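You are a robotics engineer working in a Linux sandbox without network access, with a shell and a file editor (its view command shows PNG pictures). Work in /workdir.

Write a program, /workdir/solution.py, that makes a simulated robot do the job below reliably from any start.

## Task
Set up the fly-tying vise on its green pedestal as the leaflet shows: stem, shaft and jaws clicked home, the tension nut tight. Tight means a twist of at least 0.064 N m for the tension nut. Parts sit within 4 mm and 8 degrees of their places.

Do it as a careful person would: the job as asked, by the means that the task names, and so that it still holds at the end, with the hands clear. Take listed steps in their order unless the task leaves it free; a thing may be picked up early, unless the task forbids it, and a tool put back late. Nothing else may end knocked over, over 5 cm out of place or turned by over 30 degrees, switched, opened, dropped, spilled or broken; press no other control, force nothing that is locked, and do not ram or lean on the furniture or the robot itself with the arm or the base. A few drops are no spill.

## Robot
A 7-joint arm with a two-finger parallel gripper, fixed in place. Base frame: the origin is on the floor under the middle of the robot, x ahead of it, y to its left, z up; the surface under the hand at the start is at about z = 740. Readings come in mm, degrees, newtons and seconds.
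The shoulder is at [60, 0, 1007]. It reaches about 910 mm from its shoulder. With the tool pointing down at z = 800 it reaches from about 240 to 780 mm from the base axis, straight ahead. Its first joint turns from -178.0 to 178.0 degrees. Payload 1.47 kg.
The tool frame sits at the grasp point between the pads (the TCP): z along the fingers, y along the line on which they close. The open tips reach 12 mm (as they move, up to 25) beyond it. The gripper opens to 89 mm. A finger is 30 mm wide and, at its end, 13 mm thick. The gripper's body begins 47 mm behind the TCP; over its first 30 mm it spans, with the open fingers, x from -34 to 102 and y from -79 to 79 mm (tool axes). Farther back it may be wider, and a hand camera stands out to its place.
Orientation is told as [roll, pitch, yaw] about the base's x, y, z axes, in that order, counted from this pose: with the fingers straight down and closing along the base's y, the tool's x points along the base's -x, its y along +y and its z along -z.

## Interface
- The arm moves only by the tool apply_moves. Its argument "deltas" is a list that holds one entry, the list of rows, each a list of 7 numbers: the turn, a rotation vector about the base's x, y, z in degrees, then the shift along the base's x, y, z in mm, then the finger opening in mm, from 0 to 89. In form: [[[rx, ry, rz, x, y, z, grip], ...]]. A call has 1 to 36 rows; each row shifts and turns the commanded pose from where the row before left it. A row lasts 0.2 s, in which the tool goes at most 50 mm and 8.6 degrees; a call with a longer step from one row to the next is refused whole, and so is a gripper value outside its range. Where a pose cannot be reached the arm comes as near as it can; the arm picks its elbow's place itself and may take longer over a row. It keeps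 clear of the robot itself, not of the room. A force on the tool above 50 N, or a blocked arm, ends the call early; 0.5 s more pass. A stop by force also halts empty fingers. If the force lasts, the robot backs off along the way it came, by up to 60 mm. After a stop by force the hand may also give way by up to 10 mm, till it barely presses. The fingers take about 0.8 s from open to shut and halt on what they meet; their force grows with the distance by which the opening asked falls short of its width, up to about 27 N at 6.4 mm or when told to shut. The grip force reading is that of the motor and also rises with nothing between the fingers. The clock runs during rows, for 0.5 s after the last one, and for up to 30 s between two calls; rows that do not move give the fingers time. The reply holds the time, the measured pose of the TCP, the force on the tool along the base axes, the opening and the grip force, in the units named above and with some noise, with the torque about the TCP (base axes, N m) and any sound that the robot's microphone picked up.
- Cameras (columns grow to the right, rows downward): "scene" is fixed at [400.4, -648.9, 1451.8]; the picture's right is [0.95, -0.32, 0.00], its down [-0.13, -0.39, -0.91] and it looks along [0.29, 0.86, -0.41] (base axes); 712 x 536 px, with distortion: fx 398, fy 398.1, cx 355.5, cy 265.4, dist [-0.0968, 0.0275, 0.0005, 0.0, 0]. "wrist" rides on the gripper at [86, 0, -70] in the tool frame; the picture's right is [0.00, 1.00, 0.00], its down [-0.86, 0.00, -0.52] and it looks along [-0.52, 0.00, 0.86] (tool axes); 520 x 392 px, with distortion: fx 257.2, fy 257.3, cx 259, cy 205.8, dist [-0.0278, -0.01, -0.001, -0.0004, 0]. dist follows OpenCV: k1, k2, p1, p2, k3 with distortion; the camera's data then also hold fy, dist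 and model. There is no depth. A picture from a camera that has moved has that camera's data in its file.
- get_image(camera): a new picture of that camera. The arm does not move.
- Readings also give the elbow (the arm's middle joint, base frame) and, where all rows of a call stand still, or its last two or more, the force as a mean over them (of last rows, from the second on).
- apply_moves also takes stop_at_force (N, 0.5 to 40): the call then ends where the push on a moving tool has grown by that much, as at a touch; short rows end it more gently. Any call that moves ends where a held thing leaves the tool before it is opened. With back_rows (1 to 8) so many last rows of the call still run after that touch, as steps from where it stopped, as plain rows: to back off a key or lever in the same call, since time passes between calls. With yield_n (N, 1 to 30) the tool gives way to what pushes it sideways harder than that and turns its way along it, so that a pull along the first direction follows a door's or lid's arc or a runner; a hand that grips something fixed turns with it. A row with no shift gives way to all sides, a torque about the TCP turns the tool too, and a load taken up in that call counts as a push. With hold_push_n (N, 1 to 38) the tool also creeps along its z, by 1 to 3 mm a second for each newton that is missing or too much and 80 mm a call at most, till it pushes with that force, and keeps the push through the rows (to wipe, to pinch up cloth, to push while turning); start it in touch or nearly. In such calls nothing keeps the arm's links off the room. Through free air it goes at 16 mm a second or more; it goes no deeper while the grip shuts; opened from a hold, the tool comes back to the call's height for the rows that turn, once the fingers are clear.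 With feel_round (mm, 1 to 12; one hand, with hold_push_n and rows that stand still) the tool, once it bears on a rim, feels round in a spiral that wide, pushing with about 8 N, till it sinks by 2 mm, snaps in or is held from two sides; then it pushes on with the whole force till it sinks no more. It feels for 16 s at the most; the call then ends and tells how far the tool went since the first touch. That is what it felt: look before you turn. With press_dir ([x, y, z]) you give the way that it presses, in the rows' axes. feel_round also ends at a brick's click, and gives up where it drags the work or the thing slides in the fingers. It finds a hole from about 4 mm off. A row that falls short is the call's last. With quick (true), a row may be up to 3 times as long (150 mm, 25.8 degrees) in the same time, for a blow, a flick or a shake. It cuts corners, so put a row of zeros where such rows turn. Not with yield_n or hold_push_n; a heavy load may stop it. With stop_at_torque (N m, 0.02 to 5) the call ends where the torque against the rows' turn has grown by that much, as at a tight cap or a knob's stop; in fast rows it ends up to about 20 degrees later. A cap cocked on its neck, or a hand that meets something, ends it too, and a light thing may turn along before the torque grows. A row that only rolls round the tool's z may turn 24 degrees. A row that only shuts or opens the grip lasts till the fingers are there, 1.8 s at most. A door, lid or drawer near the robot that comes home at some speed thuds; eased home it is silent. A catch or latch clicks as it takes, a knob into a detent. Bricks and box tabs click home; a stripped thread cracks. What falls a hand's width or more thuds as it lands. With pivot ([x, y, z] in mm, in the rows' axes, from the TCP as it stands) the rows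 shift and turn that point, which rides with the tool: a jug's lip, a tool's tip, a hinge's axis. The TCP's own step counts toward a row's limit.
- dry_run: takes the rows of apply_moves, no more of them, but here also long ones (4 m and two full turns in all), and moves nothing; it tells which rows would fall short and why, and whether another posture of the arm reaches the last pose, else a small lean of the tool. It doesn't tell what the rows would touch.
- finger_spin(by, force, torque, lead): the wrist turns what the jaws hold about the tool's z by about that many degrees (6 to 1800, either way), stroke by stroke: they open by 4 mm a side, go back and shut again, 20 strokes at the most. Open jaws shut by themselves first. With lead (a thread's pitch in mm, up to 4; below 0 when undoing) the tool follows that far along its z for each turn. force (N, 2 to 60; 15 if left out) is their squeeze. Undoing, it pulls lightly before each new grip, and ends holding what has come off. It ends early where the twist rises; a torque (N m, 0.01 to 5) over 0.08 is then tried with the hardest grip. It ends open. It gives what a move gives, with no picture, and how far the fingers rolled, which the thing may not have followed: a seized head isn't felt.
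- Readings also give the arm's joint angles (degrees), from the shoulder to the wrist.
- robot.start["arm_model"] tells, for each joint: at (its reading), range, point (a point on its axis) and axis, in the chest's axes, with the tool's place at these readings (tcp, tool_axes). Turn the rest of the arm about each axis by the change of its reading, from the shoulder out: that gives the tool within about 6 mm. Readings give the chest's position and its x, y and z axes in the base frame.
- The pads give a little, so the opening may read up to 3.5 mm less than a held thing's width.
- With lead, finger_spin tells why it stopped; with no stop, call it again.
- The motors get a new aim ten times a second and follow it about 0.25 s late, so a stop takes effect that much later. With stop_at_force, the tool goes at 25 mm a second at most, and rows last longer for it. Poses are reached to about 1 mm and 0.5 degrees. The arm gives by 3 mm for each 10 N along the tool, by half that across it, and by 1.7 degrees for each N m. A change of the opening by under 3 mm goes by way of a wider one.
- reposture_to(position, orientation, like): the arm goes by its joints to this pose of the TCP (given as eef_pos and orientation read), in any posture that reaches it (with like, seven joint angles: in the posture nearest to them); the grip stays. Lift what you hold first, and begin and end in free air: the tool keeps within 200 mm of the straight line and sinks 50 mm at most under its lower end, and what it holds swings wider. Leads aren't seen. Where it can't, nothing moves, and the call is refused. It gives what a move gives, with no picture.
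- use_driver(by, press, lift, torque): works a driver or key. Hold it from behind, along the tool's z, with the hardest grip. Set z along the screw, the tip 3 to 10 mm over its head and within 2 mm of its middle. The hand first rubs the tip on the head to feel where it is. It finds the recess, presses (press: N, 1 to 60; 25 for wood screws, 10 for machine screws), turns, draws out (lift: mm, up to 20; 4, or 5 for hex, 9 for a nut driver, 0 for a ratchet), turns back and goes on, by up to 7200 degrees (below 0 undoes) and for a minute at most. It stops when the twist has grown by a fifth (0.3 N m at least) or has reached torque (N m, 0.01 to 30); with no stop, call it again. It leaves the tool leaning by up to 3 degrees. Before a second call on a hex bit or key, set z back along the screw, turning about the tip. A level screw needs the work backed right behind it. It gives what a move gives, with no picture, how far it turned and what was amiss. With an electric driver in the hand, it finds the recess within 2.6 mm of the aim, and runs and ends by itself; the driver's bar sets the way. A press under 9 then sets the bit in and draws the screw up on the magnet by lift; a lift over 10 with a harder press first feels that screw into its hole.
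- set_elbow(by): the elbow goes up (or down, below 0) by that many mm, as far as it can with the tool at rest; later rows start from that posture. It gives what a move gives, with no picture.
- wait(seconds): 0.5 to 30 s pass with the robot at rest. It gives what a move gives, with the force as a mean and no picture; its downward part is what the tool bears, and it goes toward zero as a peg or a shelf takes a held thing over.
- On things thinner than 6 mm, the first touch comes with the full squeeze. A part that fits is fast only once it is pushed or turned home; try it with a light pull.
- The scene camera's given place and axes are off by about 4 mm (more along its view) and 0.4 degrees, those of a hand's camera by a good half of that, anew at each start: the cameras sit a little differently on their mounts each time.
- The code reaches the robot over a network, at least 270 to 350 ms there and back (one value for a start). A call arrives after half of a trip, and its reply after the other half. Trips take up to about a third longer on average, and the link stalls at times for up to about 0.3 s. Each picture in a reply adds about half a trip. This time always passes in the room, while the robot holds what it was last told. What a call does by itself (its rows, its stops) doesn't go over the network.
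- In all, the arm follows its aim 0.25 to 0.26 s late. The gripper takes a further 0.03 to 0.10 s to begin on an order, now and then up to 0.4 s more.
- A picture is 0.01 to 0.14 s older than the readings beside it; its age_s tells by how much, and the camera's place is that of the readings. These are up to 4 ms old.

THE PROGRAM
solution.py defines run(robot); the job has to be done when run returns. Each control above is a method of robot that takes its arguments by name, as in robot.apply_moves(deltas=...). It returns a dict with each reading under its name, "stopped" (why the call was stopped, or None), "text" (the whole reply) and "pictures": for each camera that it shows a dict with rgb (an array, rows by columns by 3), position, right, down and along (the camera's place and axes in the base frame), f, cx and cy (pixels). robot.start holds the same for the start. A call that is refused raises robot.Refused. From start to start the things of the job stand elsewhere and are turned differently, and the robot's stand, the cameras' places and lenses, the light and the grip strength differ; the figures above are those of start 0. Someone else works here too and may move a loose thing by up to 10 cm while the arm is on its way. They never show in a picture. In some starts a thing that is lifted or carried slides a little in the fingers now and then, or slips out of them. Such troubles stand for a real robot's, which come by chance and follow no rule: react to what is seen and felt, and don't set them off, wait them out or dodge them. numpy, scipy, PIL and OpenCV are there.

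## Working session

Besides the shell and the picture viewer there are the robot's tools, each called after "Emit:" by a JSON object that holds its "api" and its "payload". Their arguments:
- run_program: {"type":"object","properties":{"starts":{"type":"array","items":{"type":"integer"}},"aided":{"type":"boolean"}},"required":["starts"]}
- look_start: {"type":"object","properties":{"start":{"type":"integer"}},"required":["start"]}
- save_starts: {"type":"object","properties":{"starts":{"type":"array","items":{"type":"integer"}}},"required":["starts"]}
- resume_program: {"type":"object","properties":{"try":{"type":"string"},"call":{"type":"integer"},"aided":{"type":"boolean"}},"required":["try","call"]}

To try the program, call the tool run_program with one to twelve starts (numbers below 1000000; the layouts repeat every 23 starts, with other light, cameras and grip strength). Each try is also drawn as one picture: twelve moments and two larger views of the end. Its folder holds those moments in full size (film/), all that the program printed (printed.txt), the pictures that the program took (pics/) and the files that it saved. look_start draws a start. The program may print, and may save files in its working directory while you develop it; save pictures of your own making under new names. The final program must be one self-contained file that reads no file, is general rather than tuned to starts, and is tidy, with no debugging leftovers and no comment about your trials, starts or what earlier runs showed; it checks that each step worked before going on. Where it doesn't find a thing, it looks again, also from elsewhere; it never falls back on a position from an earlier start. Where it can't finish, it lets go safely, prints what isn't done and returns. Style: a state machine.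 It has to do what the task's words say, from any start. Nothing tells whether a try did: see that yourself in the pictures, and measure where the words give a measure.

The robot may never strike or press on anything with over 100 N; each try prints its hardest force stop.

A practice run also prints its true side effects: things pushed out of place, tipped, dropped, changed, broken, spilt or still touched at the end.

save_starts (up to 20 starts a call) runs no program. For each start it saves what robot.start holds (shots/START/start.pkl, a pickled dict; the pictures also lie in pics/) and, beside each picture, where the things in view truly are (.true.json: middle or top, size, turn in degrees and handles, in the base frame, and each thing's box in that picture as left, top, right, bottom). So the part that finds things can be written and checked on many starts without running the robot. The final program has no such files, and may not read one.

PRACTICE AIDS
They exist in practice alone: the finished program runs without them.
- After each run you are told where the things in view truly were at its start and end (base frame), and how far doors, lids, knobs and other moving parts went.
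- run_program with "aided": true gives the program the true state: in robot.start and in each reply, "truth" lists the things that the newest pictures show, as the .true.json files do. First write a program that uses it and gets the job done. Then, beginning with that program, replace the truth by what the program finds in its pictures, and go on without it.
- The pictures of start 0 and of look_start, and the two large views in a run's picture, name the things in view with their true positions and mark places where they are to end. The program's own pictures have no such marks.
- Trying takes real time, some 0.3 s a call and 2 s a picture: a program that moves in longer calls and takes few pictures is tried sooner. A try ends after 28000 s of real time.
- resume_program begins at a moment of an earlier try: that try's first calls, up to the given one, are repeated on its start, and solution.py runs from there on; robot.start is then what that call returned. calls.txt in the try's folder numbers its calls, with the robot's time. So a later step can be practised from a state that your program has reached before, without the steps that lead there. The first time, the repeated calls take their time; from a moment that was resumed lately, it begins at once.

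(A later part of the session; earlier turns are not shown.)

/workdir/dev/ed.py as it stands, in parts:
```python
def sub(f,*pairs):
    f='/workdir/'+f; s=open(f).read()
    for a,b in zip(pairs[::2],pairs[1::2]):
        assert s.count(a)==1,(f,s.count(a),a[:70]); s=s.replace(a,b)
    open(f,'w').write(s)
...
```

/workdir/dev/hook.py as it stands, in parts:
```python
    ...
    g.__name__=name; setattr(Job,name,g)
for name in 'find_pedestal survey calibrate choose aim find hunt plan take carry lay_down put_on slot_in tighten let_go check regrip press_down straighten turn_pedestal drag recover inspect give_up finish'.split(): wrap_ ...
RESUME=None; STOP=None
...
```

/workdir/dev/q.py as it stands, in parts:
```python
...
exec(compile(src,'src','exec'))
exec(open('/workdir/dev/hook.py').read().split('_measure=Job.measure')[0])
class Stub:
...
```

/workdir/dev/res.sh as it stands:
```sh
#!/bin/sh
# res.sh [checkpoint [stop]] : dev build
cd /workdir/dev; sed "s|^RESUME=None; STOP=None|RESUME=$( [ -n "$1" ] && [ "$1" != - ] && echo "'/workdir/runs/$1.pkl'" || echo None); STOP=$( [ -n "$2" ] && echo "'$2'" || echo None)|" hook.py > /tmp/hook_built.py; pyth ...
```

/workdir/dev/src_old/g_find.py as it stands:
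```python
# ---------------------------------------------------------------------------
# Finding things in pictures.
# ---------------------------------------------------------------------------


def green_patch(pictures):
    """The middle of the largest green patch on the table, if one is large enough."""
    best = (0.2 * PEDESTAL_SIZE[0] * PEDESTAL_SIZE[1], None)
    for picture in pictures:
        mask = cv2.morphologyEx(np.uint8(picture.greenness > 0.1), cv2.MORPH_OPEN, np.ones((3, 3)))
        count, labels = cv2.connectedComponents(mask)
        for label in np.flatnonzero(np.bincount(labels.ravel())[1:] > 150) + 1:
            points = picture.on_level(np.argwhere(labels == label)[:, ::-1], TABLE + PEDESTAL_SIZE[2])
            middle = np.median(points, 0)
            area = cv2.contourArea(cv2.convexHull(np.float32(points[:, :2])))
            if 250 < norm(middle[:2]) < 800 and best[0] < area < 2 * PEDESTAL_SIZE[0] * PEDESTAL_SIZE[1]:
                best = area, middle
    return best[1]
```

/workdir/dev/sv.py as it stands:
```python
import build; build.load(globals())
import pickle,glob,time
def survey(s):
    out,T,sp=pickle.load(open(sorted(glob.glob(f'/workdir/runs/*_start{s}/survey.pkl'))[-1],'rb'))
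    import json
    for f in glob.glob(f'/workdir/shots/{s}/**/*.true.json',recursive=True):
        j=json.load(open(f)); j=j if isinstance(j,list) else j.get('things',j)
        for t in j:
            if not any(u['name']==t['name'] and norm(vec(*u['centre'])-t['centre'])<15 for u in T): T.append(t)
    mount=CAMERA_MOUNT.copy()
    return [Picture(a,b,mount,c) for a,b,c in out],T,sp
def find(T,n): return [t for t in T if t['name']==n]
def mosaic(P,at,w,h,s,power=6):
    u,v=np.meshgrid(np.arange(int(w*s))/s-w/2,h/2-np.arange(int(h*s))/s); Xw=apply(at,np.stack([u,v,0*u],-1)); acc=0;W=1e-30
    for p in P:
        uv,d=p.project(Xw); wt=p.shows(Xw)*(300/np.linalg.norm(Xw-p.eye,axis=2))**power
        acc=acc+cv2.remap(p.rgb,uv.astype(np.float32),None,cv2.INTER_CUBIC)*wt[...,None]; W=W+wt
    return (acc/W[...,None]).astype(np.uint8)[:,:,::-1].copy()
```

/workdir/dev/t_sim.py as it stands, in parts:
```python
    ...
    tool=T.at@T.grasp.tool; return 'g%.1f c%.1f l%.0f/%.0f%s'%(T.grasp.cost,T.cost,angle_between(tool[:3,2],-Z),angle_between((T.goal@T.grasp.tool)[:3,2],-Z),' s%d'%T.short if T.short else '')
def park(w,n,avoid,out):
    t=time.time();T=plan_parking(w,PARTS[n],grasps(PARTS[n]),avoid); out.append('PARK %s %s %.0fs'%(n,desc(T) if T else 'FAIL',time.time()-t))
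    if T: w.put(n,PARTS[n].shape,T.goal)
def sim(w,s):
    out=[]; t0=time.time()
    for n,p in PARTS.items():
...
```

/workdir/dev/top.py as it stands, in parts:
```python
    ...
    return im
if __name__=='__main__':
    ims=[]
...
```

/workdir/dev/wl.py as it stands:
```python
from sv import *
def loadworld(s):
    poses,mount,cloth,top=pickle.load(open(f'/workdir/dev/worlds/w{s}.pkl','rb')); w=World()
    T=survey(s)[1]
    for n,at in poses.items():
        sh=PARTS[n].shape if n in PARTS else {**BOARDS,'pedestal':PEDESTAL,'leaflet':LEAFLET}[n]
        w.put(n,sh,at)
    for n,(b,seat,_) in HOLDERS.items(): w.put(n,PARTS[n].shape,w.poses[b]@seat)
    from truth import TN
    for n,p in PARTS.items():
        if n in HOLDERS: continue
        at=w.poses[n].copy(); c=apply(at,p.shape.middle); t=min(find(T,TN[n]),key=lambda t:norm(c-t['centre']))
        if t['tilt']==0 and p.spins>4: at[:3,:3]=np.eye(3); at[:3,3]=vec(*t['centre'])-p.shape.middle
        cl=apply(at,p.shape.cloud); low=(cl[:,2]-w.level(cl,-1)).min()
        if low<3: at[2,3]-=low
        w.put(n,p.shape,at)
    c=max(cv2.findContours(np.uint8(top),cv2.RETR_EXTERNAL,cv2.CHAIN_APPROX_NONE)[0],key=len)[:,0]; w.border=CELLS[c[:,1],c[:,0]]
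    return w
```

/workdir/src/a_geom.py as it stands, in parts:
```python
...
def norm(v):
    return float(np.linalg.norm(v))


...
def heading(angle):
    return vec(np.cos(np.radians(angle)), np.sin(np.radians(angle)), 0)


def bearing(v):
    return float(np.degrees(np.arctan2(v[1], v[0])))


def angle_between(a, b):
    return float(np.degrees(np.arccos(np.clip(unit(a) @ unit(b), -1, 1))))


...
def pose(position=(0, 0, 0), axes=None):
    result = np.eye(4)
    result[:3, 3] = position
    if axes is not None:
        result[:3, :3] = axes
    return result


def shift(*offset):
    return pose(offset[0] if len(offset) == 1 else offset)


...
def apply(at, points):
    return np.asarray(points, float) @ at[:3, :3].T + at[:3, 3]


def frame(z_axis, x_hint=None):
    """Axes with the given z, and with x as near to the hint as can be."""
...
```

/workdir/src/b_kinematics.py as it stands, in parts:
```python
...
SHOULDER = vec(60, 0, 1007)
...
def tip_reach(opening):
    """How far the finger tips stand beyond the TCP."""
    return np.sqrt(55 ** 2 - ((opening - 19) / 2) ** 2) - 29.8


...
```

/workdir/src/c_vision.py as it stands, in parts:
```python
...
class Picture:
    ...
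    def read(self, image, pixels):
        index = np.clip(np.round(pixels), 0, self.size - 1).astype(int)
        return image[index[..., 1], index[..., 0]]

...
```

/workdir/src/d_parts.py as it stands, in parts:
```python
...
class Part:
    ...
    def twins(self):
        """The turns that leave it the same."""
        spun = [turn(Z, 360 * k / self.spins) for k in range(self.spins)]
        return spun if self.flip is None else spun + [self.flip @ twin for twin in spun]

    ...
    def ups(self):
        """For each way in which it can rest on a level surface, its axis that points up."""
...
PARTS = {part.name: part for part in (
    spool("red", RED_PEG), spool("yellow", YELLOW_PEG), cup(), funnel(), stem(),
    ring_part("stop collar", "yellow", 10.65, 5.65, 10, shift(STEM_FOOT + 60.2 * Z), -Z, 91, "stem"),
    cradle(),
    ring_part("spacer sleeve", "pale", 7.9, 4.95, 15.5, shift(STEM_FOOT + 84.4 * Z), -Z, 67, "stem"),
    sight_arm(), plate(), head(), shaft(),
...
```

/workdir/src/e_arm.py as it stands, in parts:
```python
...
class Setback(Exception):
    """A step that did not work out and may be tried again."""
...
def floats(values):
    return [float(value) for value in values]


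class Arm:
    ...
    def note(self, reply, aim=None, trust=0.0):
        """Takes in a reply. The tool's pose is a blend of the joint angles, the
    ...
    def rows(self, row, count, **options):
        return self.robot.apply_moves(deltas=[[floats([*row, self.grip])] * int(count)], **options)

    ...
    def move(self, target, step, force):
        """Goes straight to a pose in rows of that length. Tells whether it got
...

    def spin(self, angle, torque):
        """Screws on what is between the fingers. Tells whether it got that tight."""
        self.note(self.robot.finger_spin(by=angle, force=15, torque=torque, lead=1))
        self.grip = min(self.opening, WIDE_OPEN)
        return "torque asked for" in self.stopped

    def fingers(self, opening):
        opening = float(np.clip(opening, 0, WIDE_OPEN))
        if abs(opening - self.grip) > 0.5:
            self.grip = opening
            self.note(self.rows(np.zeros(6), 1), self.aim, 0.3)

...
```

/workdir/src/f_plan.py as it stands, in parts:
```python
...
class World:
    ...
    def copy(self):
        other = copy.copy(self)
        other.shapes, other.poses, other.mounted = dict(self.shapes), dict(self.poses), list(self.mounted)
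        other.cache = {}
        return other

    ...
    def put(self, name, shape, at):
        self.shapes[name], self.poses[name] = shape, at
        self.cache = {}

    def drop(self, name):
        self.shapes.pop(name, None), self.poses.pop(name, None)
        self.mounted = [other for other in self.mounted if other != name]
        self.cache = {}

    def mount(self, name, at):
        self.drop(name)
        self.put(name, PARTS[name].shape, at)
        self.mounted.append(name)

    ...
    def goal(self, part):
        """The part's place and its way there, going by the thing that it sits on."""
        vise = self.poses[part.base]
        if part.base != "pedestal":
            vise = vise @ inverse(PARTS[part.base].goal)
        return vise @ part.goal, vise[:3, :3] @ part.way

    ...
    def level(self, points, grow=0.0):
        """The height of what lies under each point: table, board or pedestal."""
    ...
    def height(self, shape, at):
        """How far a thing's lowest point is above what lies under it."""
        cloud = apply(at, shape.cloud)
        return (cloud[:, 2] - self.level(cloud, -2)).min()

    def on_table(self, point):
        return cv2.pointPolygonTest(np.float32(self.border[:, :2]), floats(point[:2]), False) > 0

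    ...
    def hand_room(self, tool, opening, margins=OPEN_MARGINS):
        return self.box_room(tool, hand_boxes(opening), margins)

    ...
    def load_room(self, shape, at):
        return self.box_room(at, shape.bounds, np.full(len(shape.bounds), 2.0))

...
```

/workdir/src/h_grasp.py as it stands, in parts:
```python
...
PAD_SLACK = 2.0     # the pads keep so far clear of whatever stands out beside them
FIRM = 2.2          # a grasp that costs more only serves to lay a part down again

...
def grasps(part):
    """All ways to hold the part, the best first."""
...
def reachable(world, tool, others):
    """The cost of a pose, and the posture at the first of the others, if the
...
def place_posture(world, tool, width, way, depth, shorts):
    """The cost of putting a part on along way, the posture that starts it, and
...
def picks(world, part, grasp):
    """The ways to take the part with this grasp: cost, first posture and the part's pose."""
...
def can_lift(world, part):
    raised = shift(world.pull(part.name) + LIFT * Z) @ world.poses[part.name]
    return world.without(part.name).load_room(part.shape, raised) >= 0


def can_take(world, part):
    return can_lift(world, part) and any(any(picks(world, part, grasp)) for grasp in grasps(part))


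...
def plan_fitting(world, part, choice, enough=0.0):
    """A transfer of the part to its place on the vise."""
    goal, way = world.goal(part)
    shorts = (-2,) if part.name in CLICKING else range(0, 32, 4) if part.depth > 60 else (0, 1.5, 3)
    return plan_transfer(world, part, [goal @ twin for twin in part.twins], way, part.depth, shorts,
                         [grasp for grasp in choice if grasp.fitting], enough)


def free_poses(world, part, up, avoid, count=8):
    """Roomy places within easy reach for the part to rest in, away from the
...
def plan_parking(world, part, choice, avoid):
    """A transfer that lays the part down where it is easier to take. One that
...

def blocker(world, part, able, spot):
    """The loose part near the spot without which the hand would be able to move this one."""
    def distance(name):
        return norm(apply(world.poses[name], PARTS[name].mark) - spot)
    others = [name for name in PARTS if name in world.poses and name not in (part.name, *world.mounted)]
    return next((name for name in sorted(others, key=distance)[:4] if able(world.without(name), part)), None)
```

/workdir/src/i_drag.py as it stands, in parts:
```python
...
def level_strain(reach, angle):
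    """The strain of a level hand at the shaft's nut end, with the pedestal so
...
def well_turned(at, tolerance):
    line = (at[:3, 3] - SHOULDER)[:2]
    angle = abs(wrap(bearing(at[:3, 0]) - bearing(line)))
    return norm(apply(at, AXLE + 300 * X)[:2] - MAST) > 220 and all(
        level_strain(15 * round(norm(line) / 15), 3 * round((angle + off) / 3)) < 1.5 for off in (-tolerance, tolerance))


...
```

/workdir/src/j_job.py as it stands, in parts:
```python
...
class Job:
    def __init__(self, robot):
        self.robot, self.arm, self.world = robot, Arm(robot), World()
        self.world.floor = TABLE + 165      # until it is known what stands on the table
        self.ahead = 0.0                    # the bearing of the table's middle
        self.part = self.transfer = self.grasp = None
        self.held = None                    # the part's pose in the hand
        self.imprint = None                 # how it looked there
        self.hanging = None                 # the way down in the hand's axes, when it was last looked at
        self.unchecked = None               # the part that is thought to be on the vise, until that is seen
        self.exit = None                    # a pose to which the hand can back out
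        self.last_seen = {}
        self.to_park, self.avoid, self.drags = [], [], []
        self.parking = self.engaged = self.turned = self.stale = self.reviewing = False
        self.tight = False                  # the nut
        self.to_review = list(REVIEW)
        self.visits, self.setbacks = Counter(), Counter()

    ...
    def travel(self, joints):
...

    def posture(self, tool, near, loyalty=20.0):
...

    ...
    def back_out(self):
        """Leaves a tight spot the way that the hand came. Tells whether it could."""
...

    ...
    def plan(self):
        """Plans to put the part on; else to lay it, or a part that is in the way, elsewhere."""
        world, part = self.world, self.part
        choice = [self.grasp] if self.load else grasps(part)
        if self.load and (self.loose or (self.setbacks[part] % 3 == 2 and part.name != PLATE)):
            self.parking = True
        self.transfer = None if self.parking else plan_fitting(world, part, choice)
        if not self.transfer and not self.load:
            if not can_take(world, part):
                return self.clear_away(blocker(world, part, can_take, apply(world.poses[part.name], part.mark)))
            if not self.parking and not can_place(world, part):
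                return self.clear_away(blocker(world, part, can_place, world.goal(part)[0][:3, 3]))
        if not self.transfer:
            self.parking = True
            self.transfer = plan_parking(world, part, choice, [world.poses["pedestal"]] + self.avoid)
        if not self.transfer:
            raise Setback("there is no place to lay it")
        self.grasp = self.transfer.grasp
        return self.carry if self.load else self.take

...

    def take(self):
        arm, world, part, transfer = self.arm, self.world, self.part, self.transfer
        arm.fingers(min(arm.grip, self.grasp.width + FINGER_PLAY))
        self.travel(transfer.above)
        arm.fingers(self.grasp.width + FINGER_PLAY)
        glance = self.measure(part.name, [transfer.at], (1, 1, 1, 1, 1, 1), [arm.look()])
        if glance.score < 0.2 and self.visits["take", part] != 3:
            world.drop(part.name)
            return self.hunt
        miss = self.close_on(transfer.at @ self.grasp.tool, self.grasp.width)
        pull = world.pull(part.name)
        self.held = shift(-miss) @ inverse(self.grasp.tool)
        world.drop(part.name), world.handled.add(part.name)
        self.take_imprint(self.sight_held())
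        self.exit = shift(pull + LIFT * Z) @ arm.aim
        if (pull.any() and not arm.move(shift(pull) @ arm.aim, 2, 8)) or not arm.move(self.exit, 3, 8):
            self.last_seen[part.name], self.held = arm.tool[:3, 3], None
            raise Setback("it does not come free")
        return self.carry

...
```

View /workdir/dev/v.png

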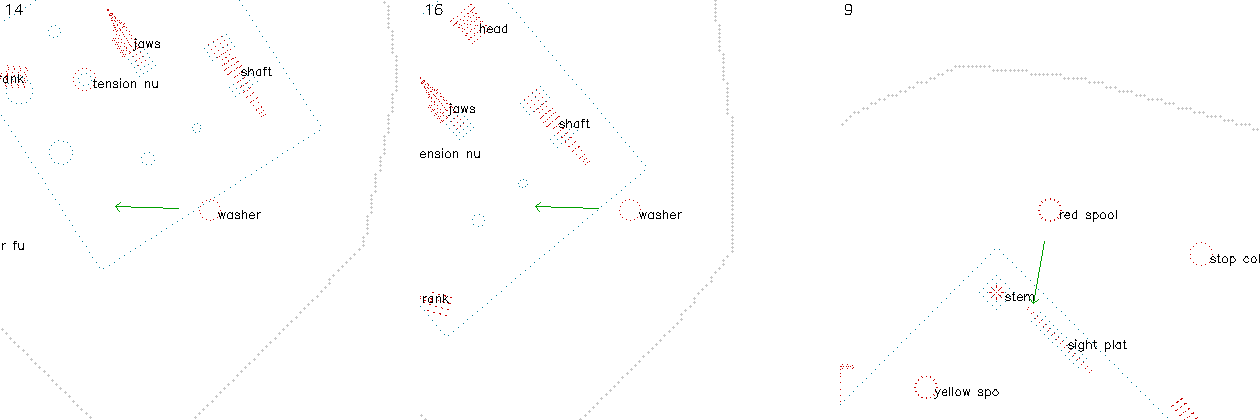

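```bash
cd /workdir/dev; grep -n "def resting_poses" -A14 ../src/*.py; cat > t_rest.py <<'E'
from wl import *
import sys
def upto(s,name):
    w=loadworld(s)
    for n,p in PARTS.items():
        if n==name: return w
        w.mount(n,w.goal(p)[0])
for n in sys.argv[1:] or PARTS:
    p=PARTS[n]; row=[]
    for up in p.ups:
        res=''; t=time.time()
        for s in (6,10,13,15):
            w=upto(s,n); w.drop(n)
            for at in free_poses(w,p,up,[w.poses['pedestal']],2):
                v=w.copy(); v.put(n,p.shape,at); k='X'
                for i in range(3):
                    if plan_fitting(v,p,grasps(p),np.inf): k=str(i); break
                    if not can_take(v,p): k='T'; break
                    T=plan_parking(v,p,grasps(p),[v.poses['pedestal']])
                    if not T: k='P'; break
                    v.put(n,p.shape,T.goal)
                res+=k
        row.append('%s:%s(%.0fs)'%(up.round(1),res,time.time()-t))
    print(n,*row,flush=True)
E
export OMP_NUM_THREADS=1; (timeout 550 python t_rest.py jaws shaft crank "tension nut" washer head > /tmp/s0.txt 2>&1 &) ; timeout 550 python t_rest.py "red spool" "stacker cup" "stacker funnel" stem "stop collar" "bobbin cradle" "spacer sleeve" "sight arm" "sight plate" > /tmp/s1.txt 2>&1; cat /tmp/s0.txt /tmp/s1.txt
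```

```text
../src/g_find.py:129:def resting_poses(part, ups):
../src/g_find.py-130-    """Poses of the part on the level z = 0, with its mark over the origin."""
../src/g_find.py-131-    poses, cloud = [], part.shape.cloud
../src/g_find.py-132-    for up in ups:
../src/g_find.py-133-        at = pose(axes=frame(up).T)
../src/g_find.py-134-        at = shift(-apply(at, part.mark) * (1, 1, 0) - apply(at, cloud)[:, 2].min() * Z) @ at
../src/g_find.py-135-        reach = np.linalg.norm(apply(at, cloud)[:, :2], axis=1).max()
../src/g_find.py-136-        count = 1 if part.spins > 4 and abs(up[2]) > 0.99 else int(np.clip(reach, 18, 90))
../src/g_find.py-137-        poses += [turn(Z, 360 * k / count) @ at for k in range(count)]
../src/g_find.py-138-    return poses
../src/g_find.py-139-
../src/g_find.py-140-
../src/g_find.py-141-def candidates(part, ups, spots, pictures, most=6):
../src/g_find.py-142-    """The best matches of the part, resting at any of the spots."""
../src/g_find.py-143-    shape, rests = part.shape, resting_poses(part, ups)
jaws [0. 0. 1.]:00000000(1s) [-0.3  0.7 -0.7]:TTTTTTTT(1s) [-0.  -1.  -0.1]:00XXXX00(26s) [-0.1 -0.9 -0.3]:TTTTTTTT(2s) [0.6 0.1 0.8]:TTTTTTTT(2s) [0.6 0.3 0.7]:TTTTTTTT(2s) [-0.4 -0.  -0.9]:XXTTTTTT(22s) [-0.4 -0.3 -0.9]:TTTTTTTT(1s) [-0.3  0.4 -0.9]:TTTTTTTT(1s) [ 0.3 -0.9  0.3]:TTTTTTTT(2s)
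shaft [0. 0. 1.]:00000000(6s) [ 0. -1.  0.]:TTTTTTTT(3s) [0. 1. 0.]:TTTTTTTT(2s) [-0.5  0.   0.9]:00000000(3s) [-0.   0.1 -1. ]:XXXXXXXX(170s) [ 0.9 -0.  -0.4]:XXXXXXXX(189s)
crank [0. 0. 1.]:00000000(1s) [-0.  1. -0.]:TTTTTTTT(1s) [-0.1  0.9  0.4]:TTTTTTTT(1s) [-0.1 -0.9  0.4]:TTTTTTTT(1s) [1. 0. 0.]:00000000(1s) [-1.  0.  0.]:00000100(7s)
tension nut [0. 0. 1.]:00000000(3s) [-0.6  0.8 -0. ]:XX12X111(53s)
washer [0. 0. 1.]:00000000(3s) [-1.   0.2 -0. ]:XXXXXXXX(24s)
red spool [0. 0. 1.]:00000000(3s) [-0.6  0.8 -0. ]:00000000(5s)
stacker cup [0. 0. 1.]:00000000(2s) [-1.   0.2 -0. ]:XXXXXXXX(61s) [ 0. -0. -1.]:XXXXXXXX(361s)
```

```bash
cd /workdir/dev; cat /tmp/s1.txt; pkill -f t_rest; cat > t_b.py <<'E'
from wl import *
import sys
def upto(s,name):
    w=loadworld(s)
    for n,p in PARTS.items():
        if n==name: return w
        w.mount(n,w.goal(p)[0])
def lean(g): return angle_between(g.tool[:3,2],-Z)
def show(n,k,s=6):
    p=PARTS[n]; w=upto(s,n); w.drop(n); up=p.ups[k]
    at=free_poses(w,p,up,[w.poses['pedestal']],2)[0]; v=w.copy(); v.put(n,p.shape,at)
    goal,way=w.goal(p); seen={}
    for g in grasps(p):
        key=(round(lean(g)),tuple(np.abs(g.tool[:3,1]).round(1)))
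        a=seen.setdefault(key,[0,0,0,0]); a[0]+=1
        if a[0]>40: continue
        pk=any(picks(v,p,g)); pl=any(place_posture(w,goal@t@g.tool,g.width,way,p.depth,(0,1.5,3)) for t in p.twins[::2])
        a[1]+=pk; a[2]+=pl; a[3]+=pk and pl
    print(n,up.round(2)); 
    for k in sorted(seen): print('  ',k[0],np.array(k[1]),seen[k])
if __name__=='__main__': show(sys.argv[1],int(sys.argv[2]))
E
OMP_NUM_THREADS=1 python t_b.py "stacker cup" 1;  OMP_NUM_THREADS=1 python t_b.py "tension nut" 1
```

```text
red spool [0. 0. 1.]:00000000(3s) [-0.6  0.8 -0. ]:00000000(5s)
stacker cup [0. 0. 1.]:00000000(2s) [-1.   0.2 -0. ]:XXXXXXXX(61s) [ 0. -0. -1.]:XXXXXXXX(361s)
stacker cup [-0.98  0.2  -0.  ]
   0 [0. 1. 0.] [40, 0, 30, 0]
   5 [0. 1. 0.] [80, 0, 36, 0]
   10 [0. 1. 0.] [80, 0, 36, 0]
   17 [0. 1. 0.] [106, 0, 36, 0]
   25 [0. 1. 0.] [128, 0, 36, 0]
   33 [0. 1. 0.] [130, 0, 34, 0]
   45 [0. 1. 0.] [118, 0, 28, 0]
   60 [0. 1. 0.] [98, 0, 12, 0]
   75 [0. 1. 0.] [80, 2, 10, 0]
   90 [0. 1. 0.] [54, 14, 0, 0]
   120 [0. 1. 0.] [98, 0, 0, 0]
   150 [0. 1. 0.] [130, 0, 0, 0]
   180 [0. 1. 0.] [40, 0, 0, 0]
tension nut [-0.56  0.83 -0.  ]
   0 [0. 1. 0.] [30, 0, 30, 0]
   5 [0. 1. 0.] [60, 0, 40, 0]
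   10 [0. 1. 0.] [60, 0, 40, 0]
   17 [0. 1. 0.] [60, 0, 40, 0]
   25 [0. 1. 0.] [78, 0, 40, 0]
   33 [0. 1. 0.] [78, 3, 40, 3]
   45 [0. 1. 0.] [66, 3, 40, 3]
   60 [0. 1. 0.] [80, 10, 38, 10]
   75 [0. 1. 0.] [54, 14, 19, 8]
   90 [0. 1. 0.] [50, 26, 14, 6]
   120 [0. 1. 0.] [80, 10, 38, 10]
   150 [0. 1. 0.] [78, 3, 40, 3]
   180 [0. 1. 0.] [30, 0, 30, 0]
```

```bash
cd /workdir; cat dev/ed.py; sed -n 141,265p src/g_find.py
```

```text
def sub(f,*pairs):
    f='/workdir/'+f; s=open(f).read()
    for a,b in zip(pairs[::2],pairs[1::2]):
        assert s.count(a)==1,(f,s.count(a),a[:70]); s=s.replace(a,b)
    open(f,'w').write(s)
def method(name,text,f='src/j_job.py',indent='    '):
    import re
    f='/workdir/'+f; s=open(f).read()
    m=re.search(r'^%sdef %s\(.*?(?=^%s[^\s)]|^\S|\Z)'%(indent,name,indent),s,re.S|re.M); assert m,name
    old=m.group(0); tail=old[len(old.rstrip('\n')):]
    open(f,'w').write(s[:m.start()]+text.strip('\n')+tail+s[m.end():] if text else s[:m.start()]+s[m.end():])
def function(f,name,text): method(name,text,f,'')
def candidates(part, ups, spots, pictures, most=6):
    """The best matches of the part, resting at any of the spots."""
    shape, rests = part.shape, resting_poses(part, ups)
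    large = shape.radius > 30
    poses = scattered(rests, spots[(np.round(spots[:, :2] / CELL) % 2 == 0).all(1)] if large else spots)
    ratings = rate(shape, poses, pictures, 4 if large else 2)
    middles, polished = poses[:, :3, :3] @ shape.middle + poses[:, :3, 3], []
    while len(polished) < 3 * most and len(poses) and ratings.max() > 0.15:
        k = ratings.argmax()
        polished.append(polish(shape, poses[k], (3, 3, 3, 7, 7, 4) if large else (2, 2, 3, 10, 10, 10), pictures))
        alike = np.abs(poses[:, :3, 2] @ poses[k, :3, 2]) > 0.7
        ratings[(np.linalg.norm(middles - middles[k], axis=1) < 12) & alike] = 0
    polished.sort(key=lambda pair: -pair[1])
    return [fit(shape, at, (3, 3, 3, 6, 6, 6), nearest(pictures, apply(at, shape.middle)), schedule=FINE)
            for at, _ in polished[:most]]


def find_parts(names, pictures, world, cells, any_way_up):
    """Looks for parts that are not in the world, and puts those found into it."""
    if "leaflet" in world.poses:
        across, back = apply(inverse(world.poses["leaflet"]), cells)[:, :2].T
        cells = cells[(back < -5) | (np.abs(across) > 215 + 0.8 * back)]
    spots = np.c_[cells[:, :2], world.level(cells)]
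    spots = spots[busy(pictures, spots + 6 * Z)]
    known = world.cloud(("pedestal", *BOARDS))
    spots = spots[KDTree(known).query(spots + 6 * Z)[0] > 7]
    queue = []
    for name in names:
        part = PARTS[name]
        ups = part.ups if any_way_up or part.spins > 4 else [Z]
        likely = spots[coloured(pictures, spots + 12 * Z, part.colour, world.cloth)]
        for match in candidates(part, ups, likely, pictures):
            mark = apply(match.at, part.mark)
            if (-5 < world.height(part.shape, match.at) < 11
                    and coloured(pictures, mark[None], part.colour, world.cloth)[0]
                    and not any(other == name and norm(mark - spot) < 10 for other, spot in world.blanks)):
                queue.append((match.score, name, match))
    while queue:
        queue.sort(key=lambda entry: entry[0] + 0.2 * (PARTS[entry[1]].shape.radius > 30))
        score, name, match = queue.pop()
        if name not in world.poses and score > 0.3:
            shape = PARTS[name].shape
            own = match.own_score(world.screens(apply(match.at, shape.middle), within=shape.radius + 20))
            if own < score:
                queue.append((own, name, match))
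            else:
                world.put(name, shape, match.at)


def take_stock(world, pictures, calibrate):
    """Puts into the world what pictures of the whole table show."""
    view = Overview(pictures)
    if "pedestal" not in world.poses:
        world.put("pedestal", PEDESTAL, view.pedestal().at)
    elif fit(PEDESTAL, world.poses["pedestal"], FLAT, pictures, world.screens(world.poses["pedestal"][:3, 3])
             ).score < 0.3 < (match := view.pedestal()).score:
        world.move("pedestal", match.at)
    for name, match in view.boards().items():
        world.put(name, BOARDS[name], match.at)
    for name in ("pedestal", *BOARDS) if calibrate else ():
        shape = world.shapes[name]
        world.put(name, shape, fit(shape, world.poses[name], FLAT, pictures, schedule=FINE, calibrate=True).at)
    outline = max(cv2.findContours(np.uint8(view.top), cv2.RETR_EXTERNAL, cv2.CHAIN_APPROX_NONE)[0], key=len)[:, 0]
    world.border, world.cloth, world.floor = CELLS[outline[:, 1], outline[:, 0]], view.cloth, TABLE
    leaflet = view.leaflet(bearing(world.poses["pedestal"][:3, 3] - SHOULDER))
    if leaflet is not None:
        world.put("leaflet", LEAFLET, leaflet)
    wanted = [name for name, part in PARTS.items() if name not in world.mounted
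              and not (name in world.poses and world.height(part.shape, world.poses[name]) > 30)]
    for name in wanted:
        world.drop(name)
    for name in filter(HOLDERS.get, wanted):
        shape, seat = PARTS[name].shape, world.poses[HOLDERS[name][0]] @ HOLDERS[name][1]
        match = fit(shape, seat, (2, 2, 0.5, 1, 1, 1), nearest(pictures, apply(seat, shape.middle)), schedule=FINE)
        if match.score > 0.25 and name not in world.handled:
            world.put(name, shape, match.at)
    for any_way_up in (False, True):
        find_parts([name for name in wanted if name not in world.poses and (any_way_up or name not in world.handled)],
                   pictures, world, CELLS[view.top & view.seen], any_way_up)


def laid_flat(part, match, world, pictures, screens):
    """The match of a small part that stands about level, made exactly so if that fits as well."""
    shape, at = part.shape, match.at
    if shape.radius > 40 or abs(at[2, 2]) < 0.985:
        return match
    middle = apply(at, shape.middle)
    axes = frame(Z * at[2, 2], at[:3, 0])
    level = pose(middle - axes @ shape.middle, axes)
    height = world.height(shape, level)
    rests = abs(height) < 2.5
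    flat = fit(shape, shift(-height * rests * Z) @ level, (2, 2, 0.01 if rests else 2, 0.01, 0.01, 3), pictures,
               screens, FINE)
    return flat if flat.score > match.score - 0.04 else match


def by_mouth(at, pictures, screens=()):
    """Of the cup's pose and that pose upside down, the one that has its mouth where the pictures do."""
    shape, mouth = PARTS[CUP].shape, Shape(1).circle(CUP_HEIGHT * Z, Z, CUP_BORE)
    mouth.solids = shape.solids
    return max((at, at @ turn(X, 180, shape.middle)),
               key=lambda each: fit(mouth, each, [0.1] * 6, pictures, screens, FINE[-1:]).support)


def close_match(part, world, pictures):
    """The part's pose in close pictures of where it was last seen."""
    shape, guess, others = part.shape, world.poses[part.name], world.without(part.name)
    screens = others.screens(apply(guess, shape.middle), within=shape.radius + 90)
    spread = (2, 2, 1, 1.5, 1.5, 2) if world.in_holder(part.name) else (3, 3, 3, 5, 5, 5)
    guesses = [guess, polish(shape, guess, (4, 4, 3, 6, 6, 5), pictures)[0]]
    match = best_fit(shape, guesses, spread, pictures, screens)
    if match.score < 0.5:
        cells = CELLS[np.linalg.norm((CELLS - apply(guess, part.mark))[..., :2], axis=2) < 22]
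        found = candidates(part, part.ups, np.c_[cells[:, :2], world.level(cells)], pictures, 3)
        match = max([match] + [fit(shape, each.at, spread, pictures, screens, FINE) for each in found],
                    key=lambda each: each.score)
    if part.name == CUP:
        match.at = by_mouth(match.at, pictures, screens)
    match = laid_flat(part, match, world, pictures, screens)
    if -3 < (height := world.height(shape, match.at)) < 0:
        match.at = shift(-height * Z) @ match.at
    if part.spins > 4 and abs(match.at[2, 2]) < 0.9999:
        match.at = pose(match.at[:3, 3], frame(match.at[:3, 2], Z))
    match.score = match.own_score(screens)
    return match
```

```bash
cd /workdir/dev; cat > /tmp/e5.py <<'E'
exec(open('/workdir/dev/ed.py').read())
sub('src/i_drag.py','''        level_strain(15 * round(norm(line) / 15), 3 * round((angle + off) / 3)) < 1.5 for off in (-tolerance, tolerance))''',
'''        level_strain(15 * round(norm(line) / 15), 3 * round((angle + off) / 3)) < 1.5
        for off in (-tolerance, 0, tolerance))''')
sub('src/h_grasp.py','''def can_take(world, part):
    return can_lift(world, part) and any(any(picks(world, part, grasp)) for grasp in grasps(part))
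''','''def can_take(world, part, most=np.inf):
    return can_lift(world, part) and any(any(picks(world, part, grasp)) for grasp in grasps(part) if grasp.cost < most)
''','''def blocker(''','''def plan_stroke(world, part):
    """How to slide a flat part, with the finger tips on its top, to where it can be
    taken: the tool's pose on it, the posture above that, and the shift."""
    at, without, shape = world.poses[part.name], world.without(part.name), part.shape
    cloud, top = apply(at, shape.cloud), apply(at, part.mark)
    top[2] = cloud[np.linalg.norm((cloud - top)[:, :2], axis=1) < 12, 2].max()
    if top[2] > world.level(top[None], 10)[0] + 14:
        return None
    tools = []
    for lean, side, camera in product((10, 20, 30, 40, 50), (0, 20, -20, 40, -40), (1, -1)):
        outward = heading(bearing(top - SHOULDER) + side)
        axes = frame(-Z * np.cos(np.radians(lean)) + outward * np.sin(np.radians(lean)), camera * outward)
        tool = pose(top - axes @ (-15 * camera, 0, tip_reach(STROKE_OPENING)), axes)
        if found := without.posture(tool):
            tools.append((found[1] + lean / 50, tool))
    tools.sort(key=lambda pair: pair[0])
    for length, side in product((30, 60, 100, 150, 200), range(0, 360, 10)):
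        path = np.linspace(0 * Z, length * heading(side), length // 10 + 1)
        there = without.copy()
        there.put(part.name, shape, shift(path[-1]) @ at)
        if (world.on_table(top + 1.3 * path[-1]) and norm((top + path[-1] - SHOULDER)[:2]) < 700
                and abs(world.height(shape, at) - world.height(shape, there.poses[part.name])) < 2
                and all(without.load_room(shape, shift(step + 3 * Z) @ at) >= 0 for step in path[1:])
                and can_take(there, part, 0.2)):
            for _, tool in tools:
                above, end = shift(30 * Z) @ tool, shift(path[-1]) @ tool
                if all(without.hand_room(shift(step) @ tool, STROKE_OPENING) >= 0 for step in (*path, 15 * Z, 30 * Z)) and (
                        found := reachable(world, shift(path[-1] / 2) @ tool, [above, tool, end])):
                    return tool, found[1], path[-1]
    return None


def blocker(''','''FIRM = 2.2  ''','''STROKE_OPENING = 4.0
FIRM = 2.2  ''')
sub('src/e_arm.py','''    def spin(''','''    def wipe(self, step, force):
        """Goes along a level surface while it presses down with that force."""
        count = min(36, int(norm(step) / 3) + 1)
        self.note(self.rows(np.r_[0, 0, 0, step / count], count, press_dir=floats(-Z), hold_push_n=force))

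    def spin(''')
sub('src/j_job.py','''            if not can_take(world, part):
                return''','''            if not can_take(world, part):
                self.stroke = plan_stroke(world, part)
                if self.stroke:
                    return self.slide
                return''','''        self.part = self.transfer = self.grasp = None
''','''        self.part = self.transfer = self.grasp = self.stroke = None
''','''    def take(self):''','''    def slide(self):
        arm, name, (tool, above, step) = self.arm, self.part.name, self.stroke
        arm.fingers(STROKE_OPENING)
        self.travel(above)
        self.exit = arm.aim
        if not arm.move(shift(5 * Z) @ tool, 3, 4):
            raise Setback("the fingers met something on their way")
        arm.move(shift(-3 * Z) @ tool, 0.7, 2)
        arm.wipe(step, 4)
        self.world.move(name, shift(step) @ self.world.poses[name])
        self.exit = shift(30 * Z) @ arm.aim
        self.back_out()
        return self.find

    def take(self):''')
sub('dev/hook.py',' plan take carry',' plan slide take carry')
E
python /tmp/e5.py; python - <<'E'
exec(open('/workdir/dev/ed.py').read())
sub('dev/t_sim.py','''def park(w,n,avoid,out):
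''','''def park(w,n,avoid,out):
    if not can_take(w,PARTS[n]):
        t=time.time(); S=plan_stroke(w,PARTS[n]); out.append('SLIDE %s %s %.0fs'%(n,S and (round(angle_between(S[0][:3,2],-Z)),S[2].round()),time.time()-t))
        if S: w.move(n,shift(S[2])@w.poses[n])
''')
sub('dev/t_rest.py',"v=w.copy(); v.put(n,p.shape,at); k='X'","v=w.copy(); v.put(n,p.shape,pose(at[:3,3],frame(at[:3,2],Z)) if p.spins>4 and abs(at[2,2])<.99 else at); k='X'")
E
export OMP_NUM_THREADS=1; python t_sim.py 14 18 & python t_sim.py 16; wait
```

```text
16 29s DRAG  ->r446 a-80  8s | SLIDE washer None 0s | PARK washer FAIL 1s | blocker None 2s | SLIDE washer None 0s | PARK washer FAIL 1s | SLIDE washer None 0s | PARK washer FAIL 1s | washer FAIL 7s
14 38s DRAG RRRRRRRSSSSSSS ->r470 a90  23s | SLIDE washer (20, array([-59.,  10.,   0.])) 0s | PARK washer g0.0 c0.1 l0/0 0s
18 10s DRAG SSSSS ->r590 a-151  1s | bobbin cradle g1.6 c3.1 l27/25 s12 2s
```

```bash
cd /workdir/dev; cat > t_c.py <<'E'
from t_b import *
w=upto(16,'stem'); part=PARTS['washer']
at, without, shape = w.poses[part.name], w.without(part.name), part.shape
cloud, top = apply(at, shape.cloud), apply(at, part.mark); top[2]=cloud[:,2].max()
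print(top)
for lean in (20,30,35,40,45,50,60):
  r=''
  for side, camera in product((0, 20, -20, 40, -40), (1, -1)):
        outward = heading(bearing(top - SHOULDER) + side)
        axes = frame(-Z * np.cos(np.radians(lean)) + outward * np.sin(np.radians(lean)), camera * outward)
        tool = pose(top - axes @ (-15 * camera, 0, tip_reach(STROKE_OPENING)), axes)
        f=without.posture(tool); r+=' %s/%.0f'%(f and round(f[1],1),without.hand_room(tool,4))
  print(lean,r)
for side in range(0,360,10):
    path=np.linspace(0*Z,200*heading(side),21); ok=[without.load_room(shape, shift(step + 3 * Z) @ at) >= 0 for step in path[1:]]
    r=norm((top + path[-1] - SHOULDER)[:2])
    if r<800: print(side,round(r),''.join('.#'[int(k)] for k in ok),w.on_table(top+1.3*path[-1]))
E
OMP_NUM_THREADS=1 python t_c.py
```

```text
[902.84512727 -32.01519473 744.38439597]
20  None/4 None/4 None/4 None/4 None/4 None/4 None/4 None/4 None/4 None/-6
30  None/2 None/2 None/4 None/4 None/3 None/3 None/4 None/4 None/4 None/-16
35  1.1/-1 2.5/-1 None/4 None/4 None/-3 None/-3 None/4 None/4 None/-2 None/-17
40  0.2/-2 1.0/-6 0.7/3 0.7/-6 0.7/-7 0.7/-6 None/4 None/-6 None/-6 None/-6
45  0.0/-2 0.4/-17 0.3/3 0.3/-17 0.3/-11 0.3/-17 None/4 None/-17 None/-10 None/-17
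50  0.0/-5 0.1/-29 0.3/2 0.3/-29 0.3/-16 0.3/-29 2.2/3 2.2/-29 2.2/-14 2.2/-29
60  0.2/-12 0.2/-51 0.7/2 0.7/-51 0.7/-21 0.7/-51 1.2/3 1.2/-51 None/-25 None/-51
110 790 ...............##### True
120 756 .................... True
130 724 .................... True
140 696 .................... True
150 673 .................... True
160 656 .................... True
170 646 .................... True
180 644 .................... True
190 649 .................... True
200 663 #................... True
210 683 ##.................. True
220 708 #################### True
230 738 #################### True
240 771 #################### True
```

```bash
cd /workdir/dev; python - <<'E'
exec(open('/workdir/dev/ed.py').read())
sub('src/h_grasp.py','''        if (world.on_table(top + 1.3 * path[-1]) and norm((top + path[-1] - SHOULDER)[:2]) < 700
                and abs(world.height(shape, at) - world.height(shape, there.poses[part.name])) < 2
''','''        if (world.on_table(top + 1.3 * path[-1]) and norm((top + path[-1] - SHOULDER)[:2]) < 730
                and abs(world.height(shape, at) - world.height(shape, there.poses[part.name])) < 2
''','(30, 60, 100, 150, 200)','(30, 60, 100, 150, 200, 260)')
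E
export OMP_NUM_THREADS=1; python t_sim.py 16; ./res.sh
```

```text
16 19s DRAG  ->r446 a-80  7s | SLIDE washer (50, array([-153., -129.,    0.])) 0s | PARK washer g0.0 c0.4 l1/0 0s
RESUME=None; STOP=None
```

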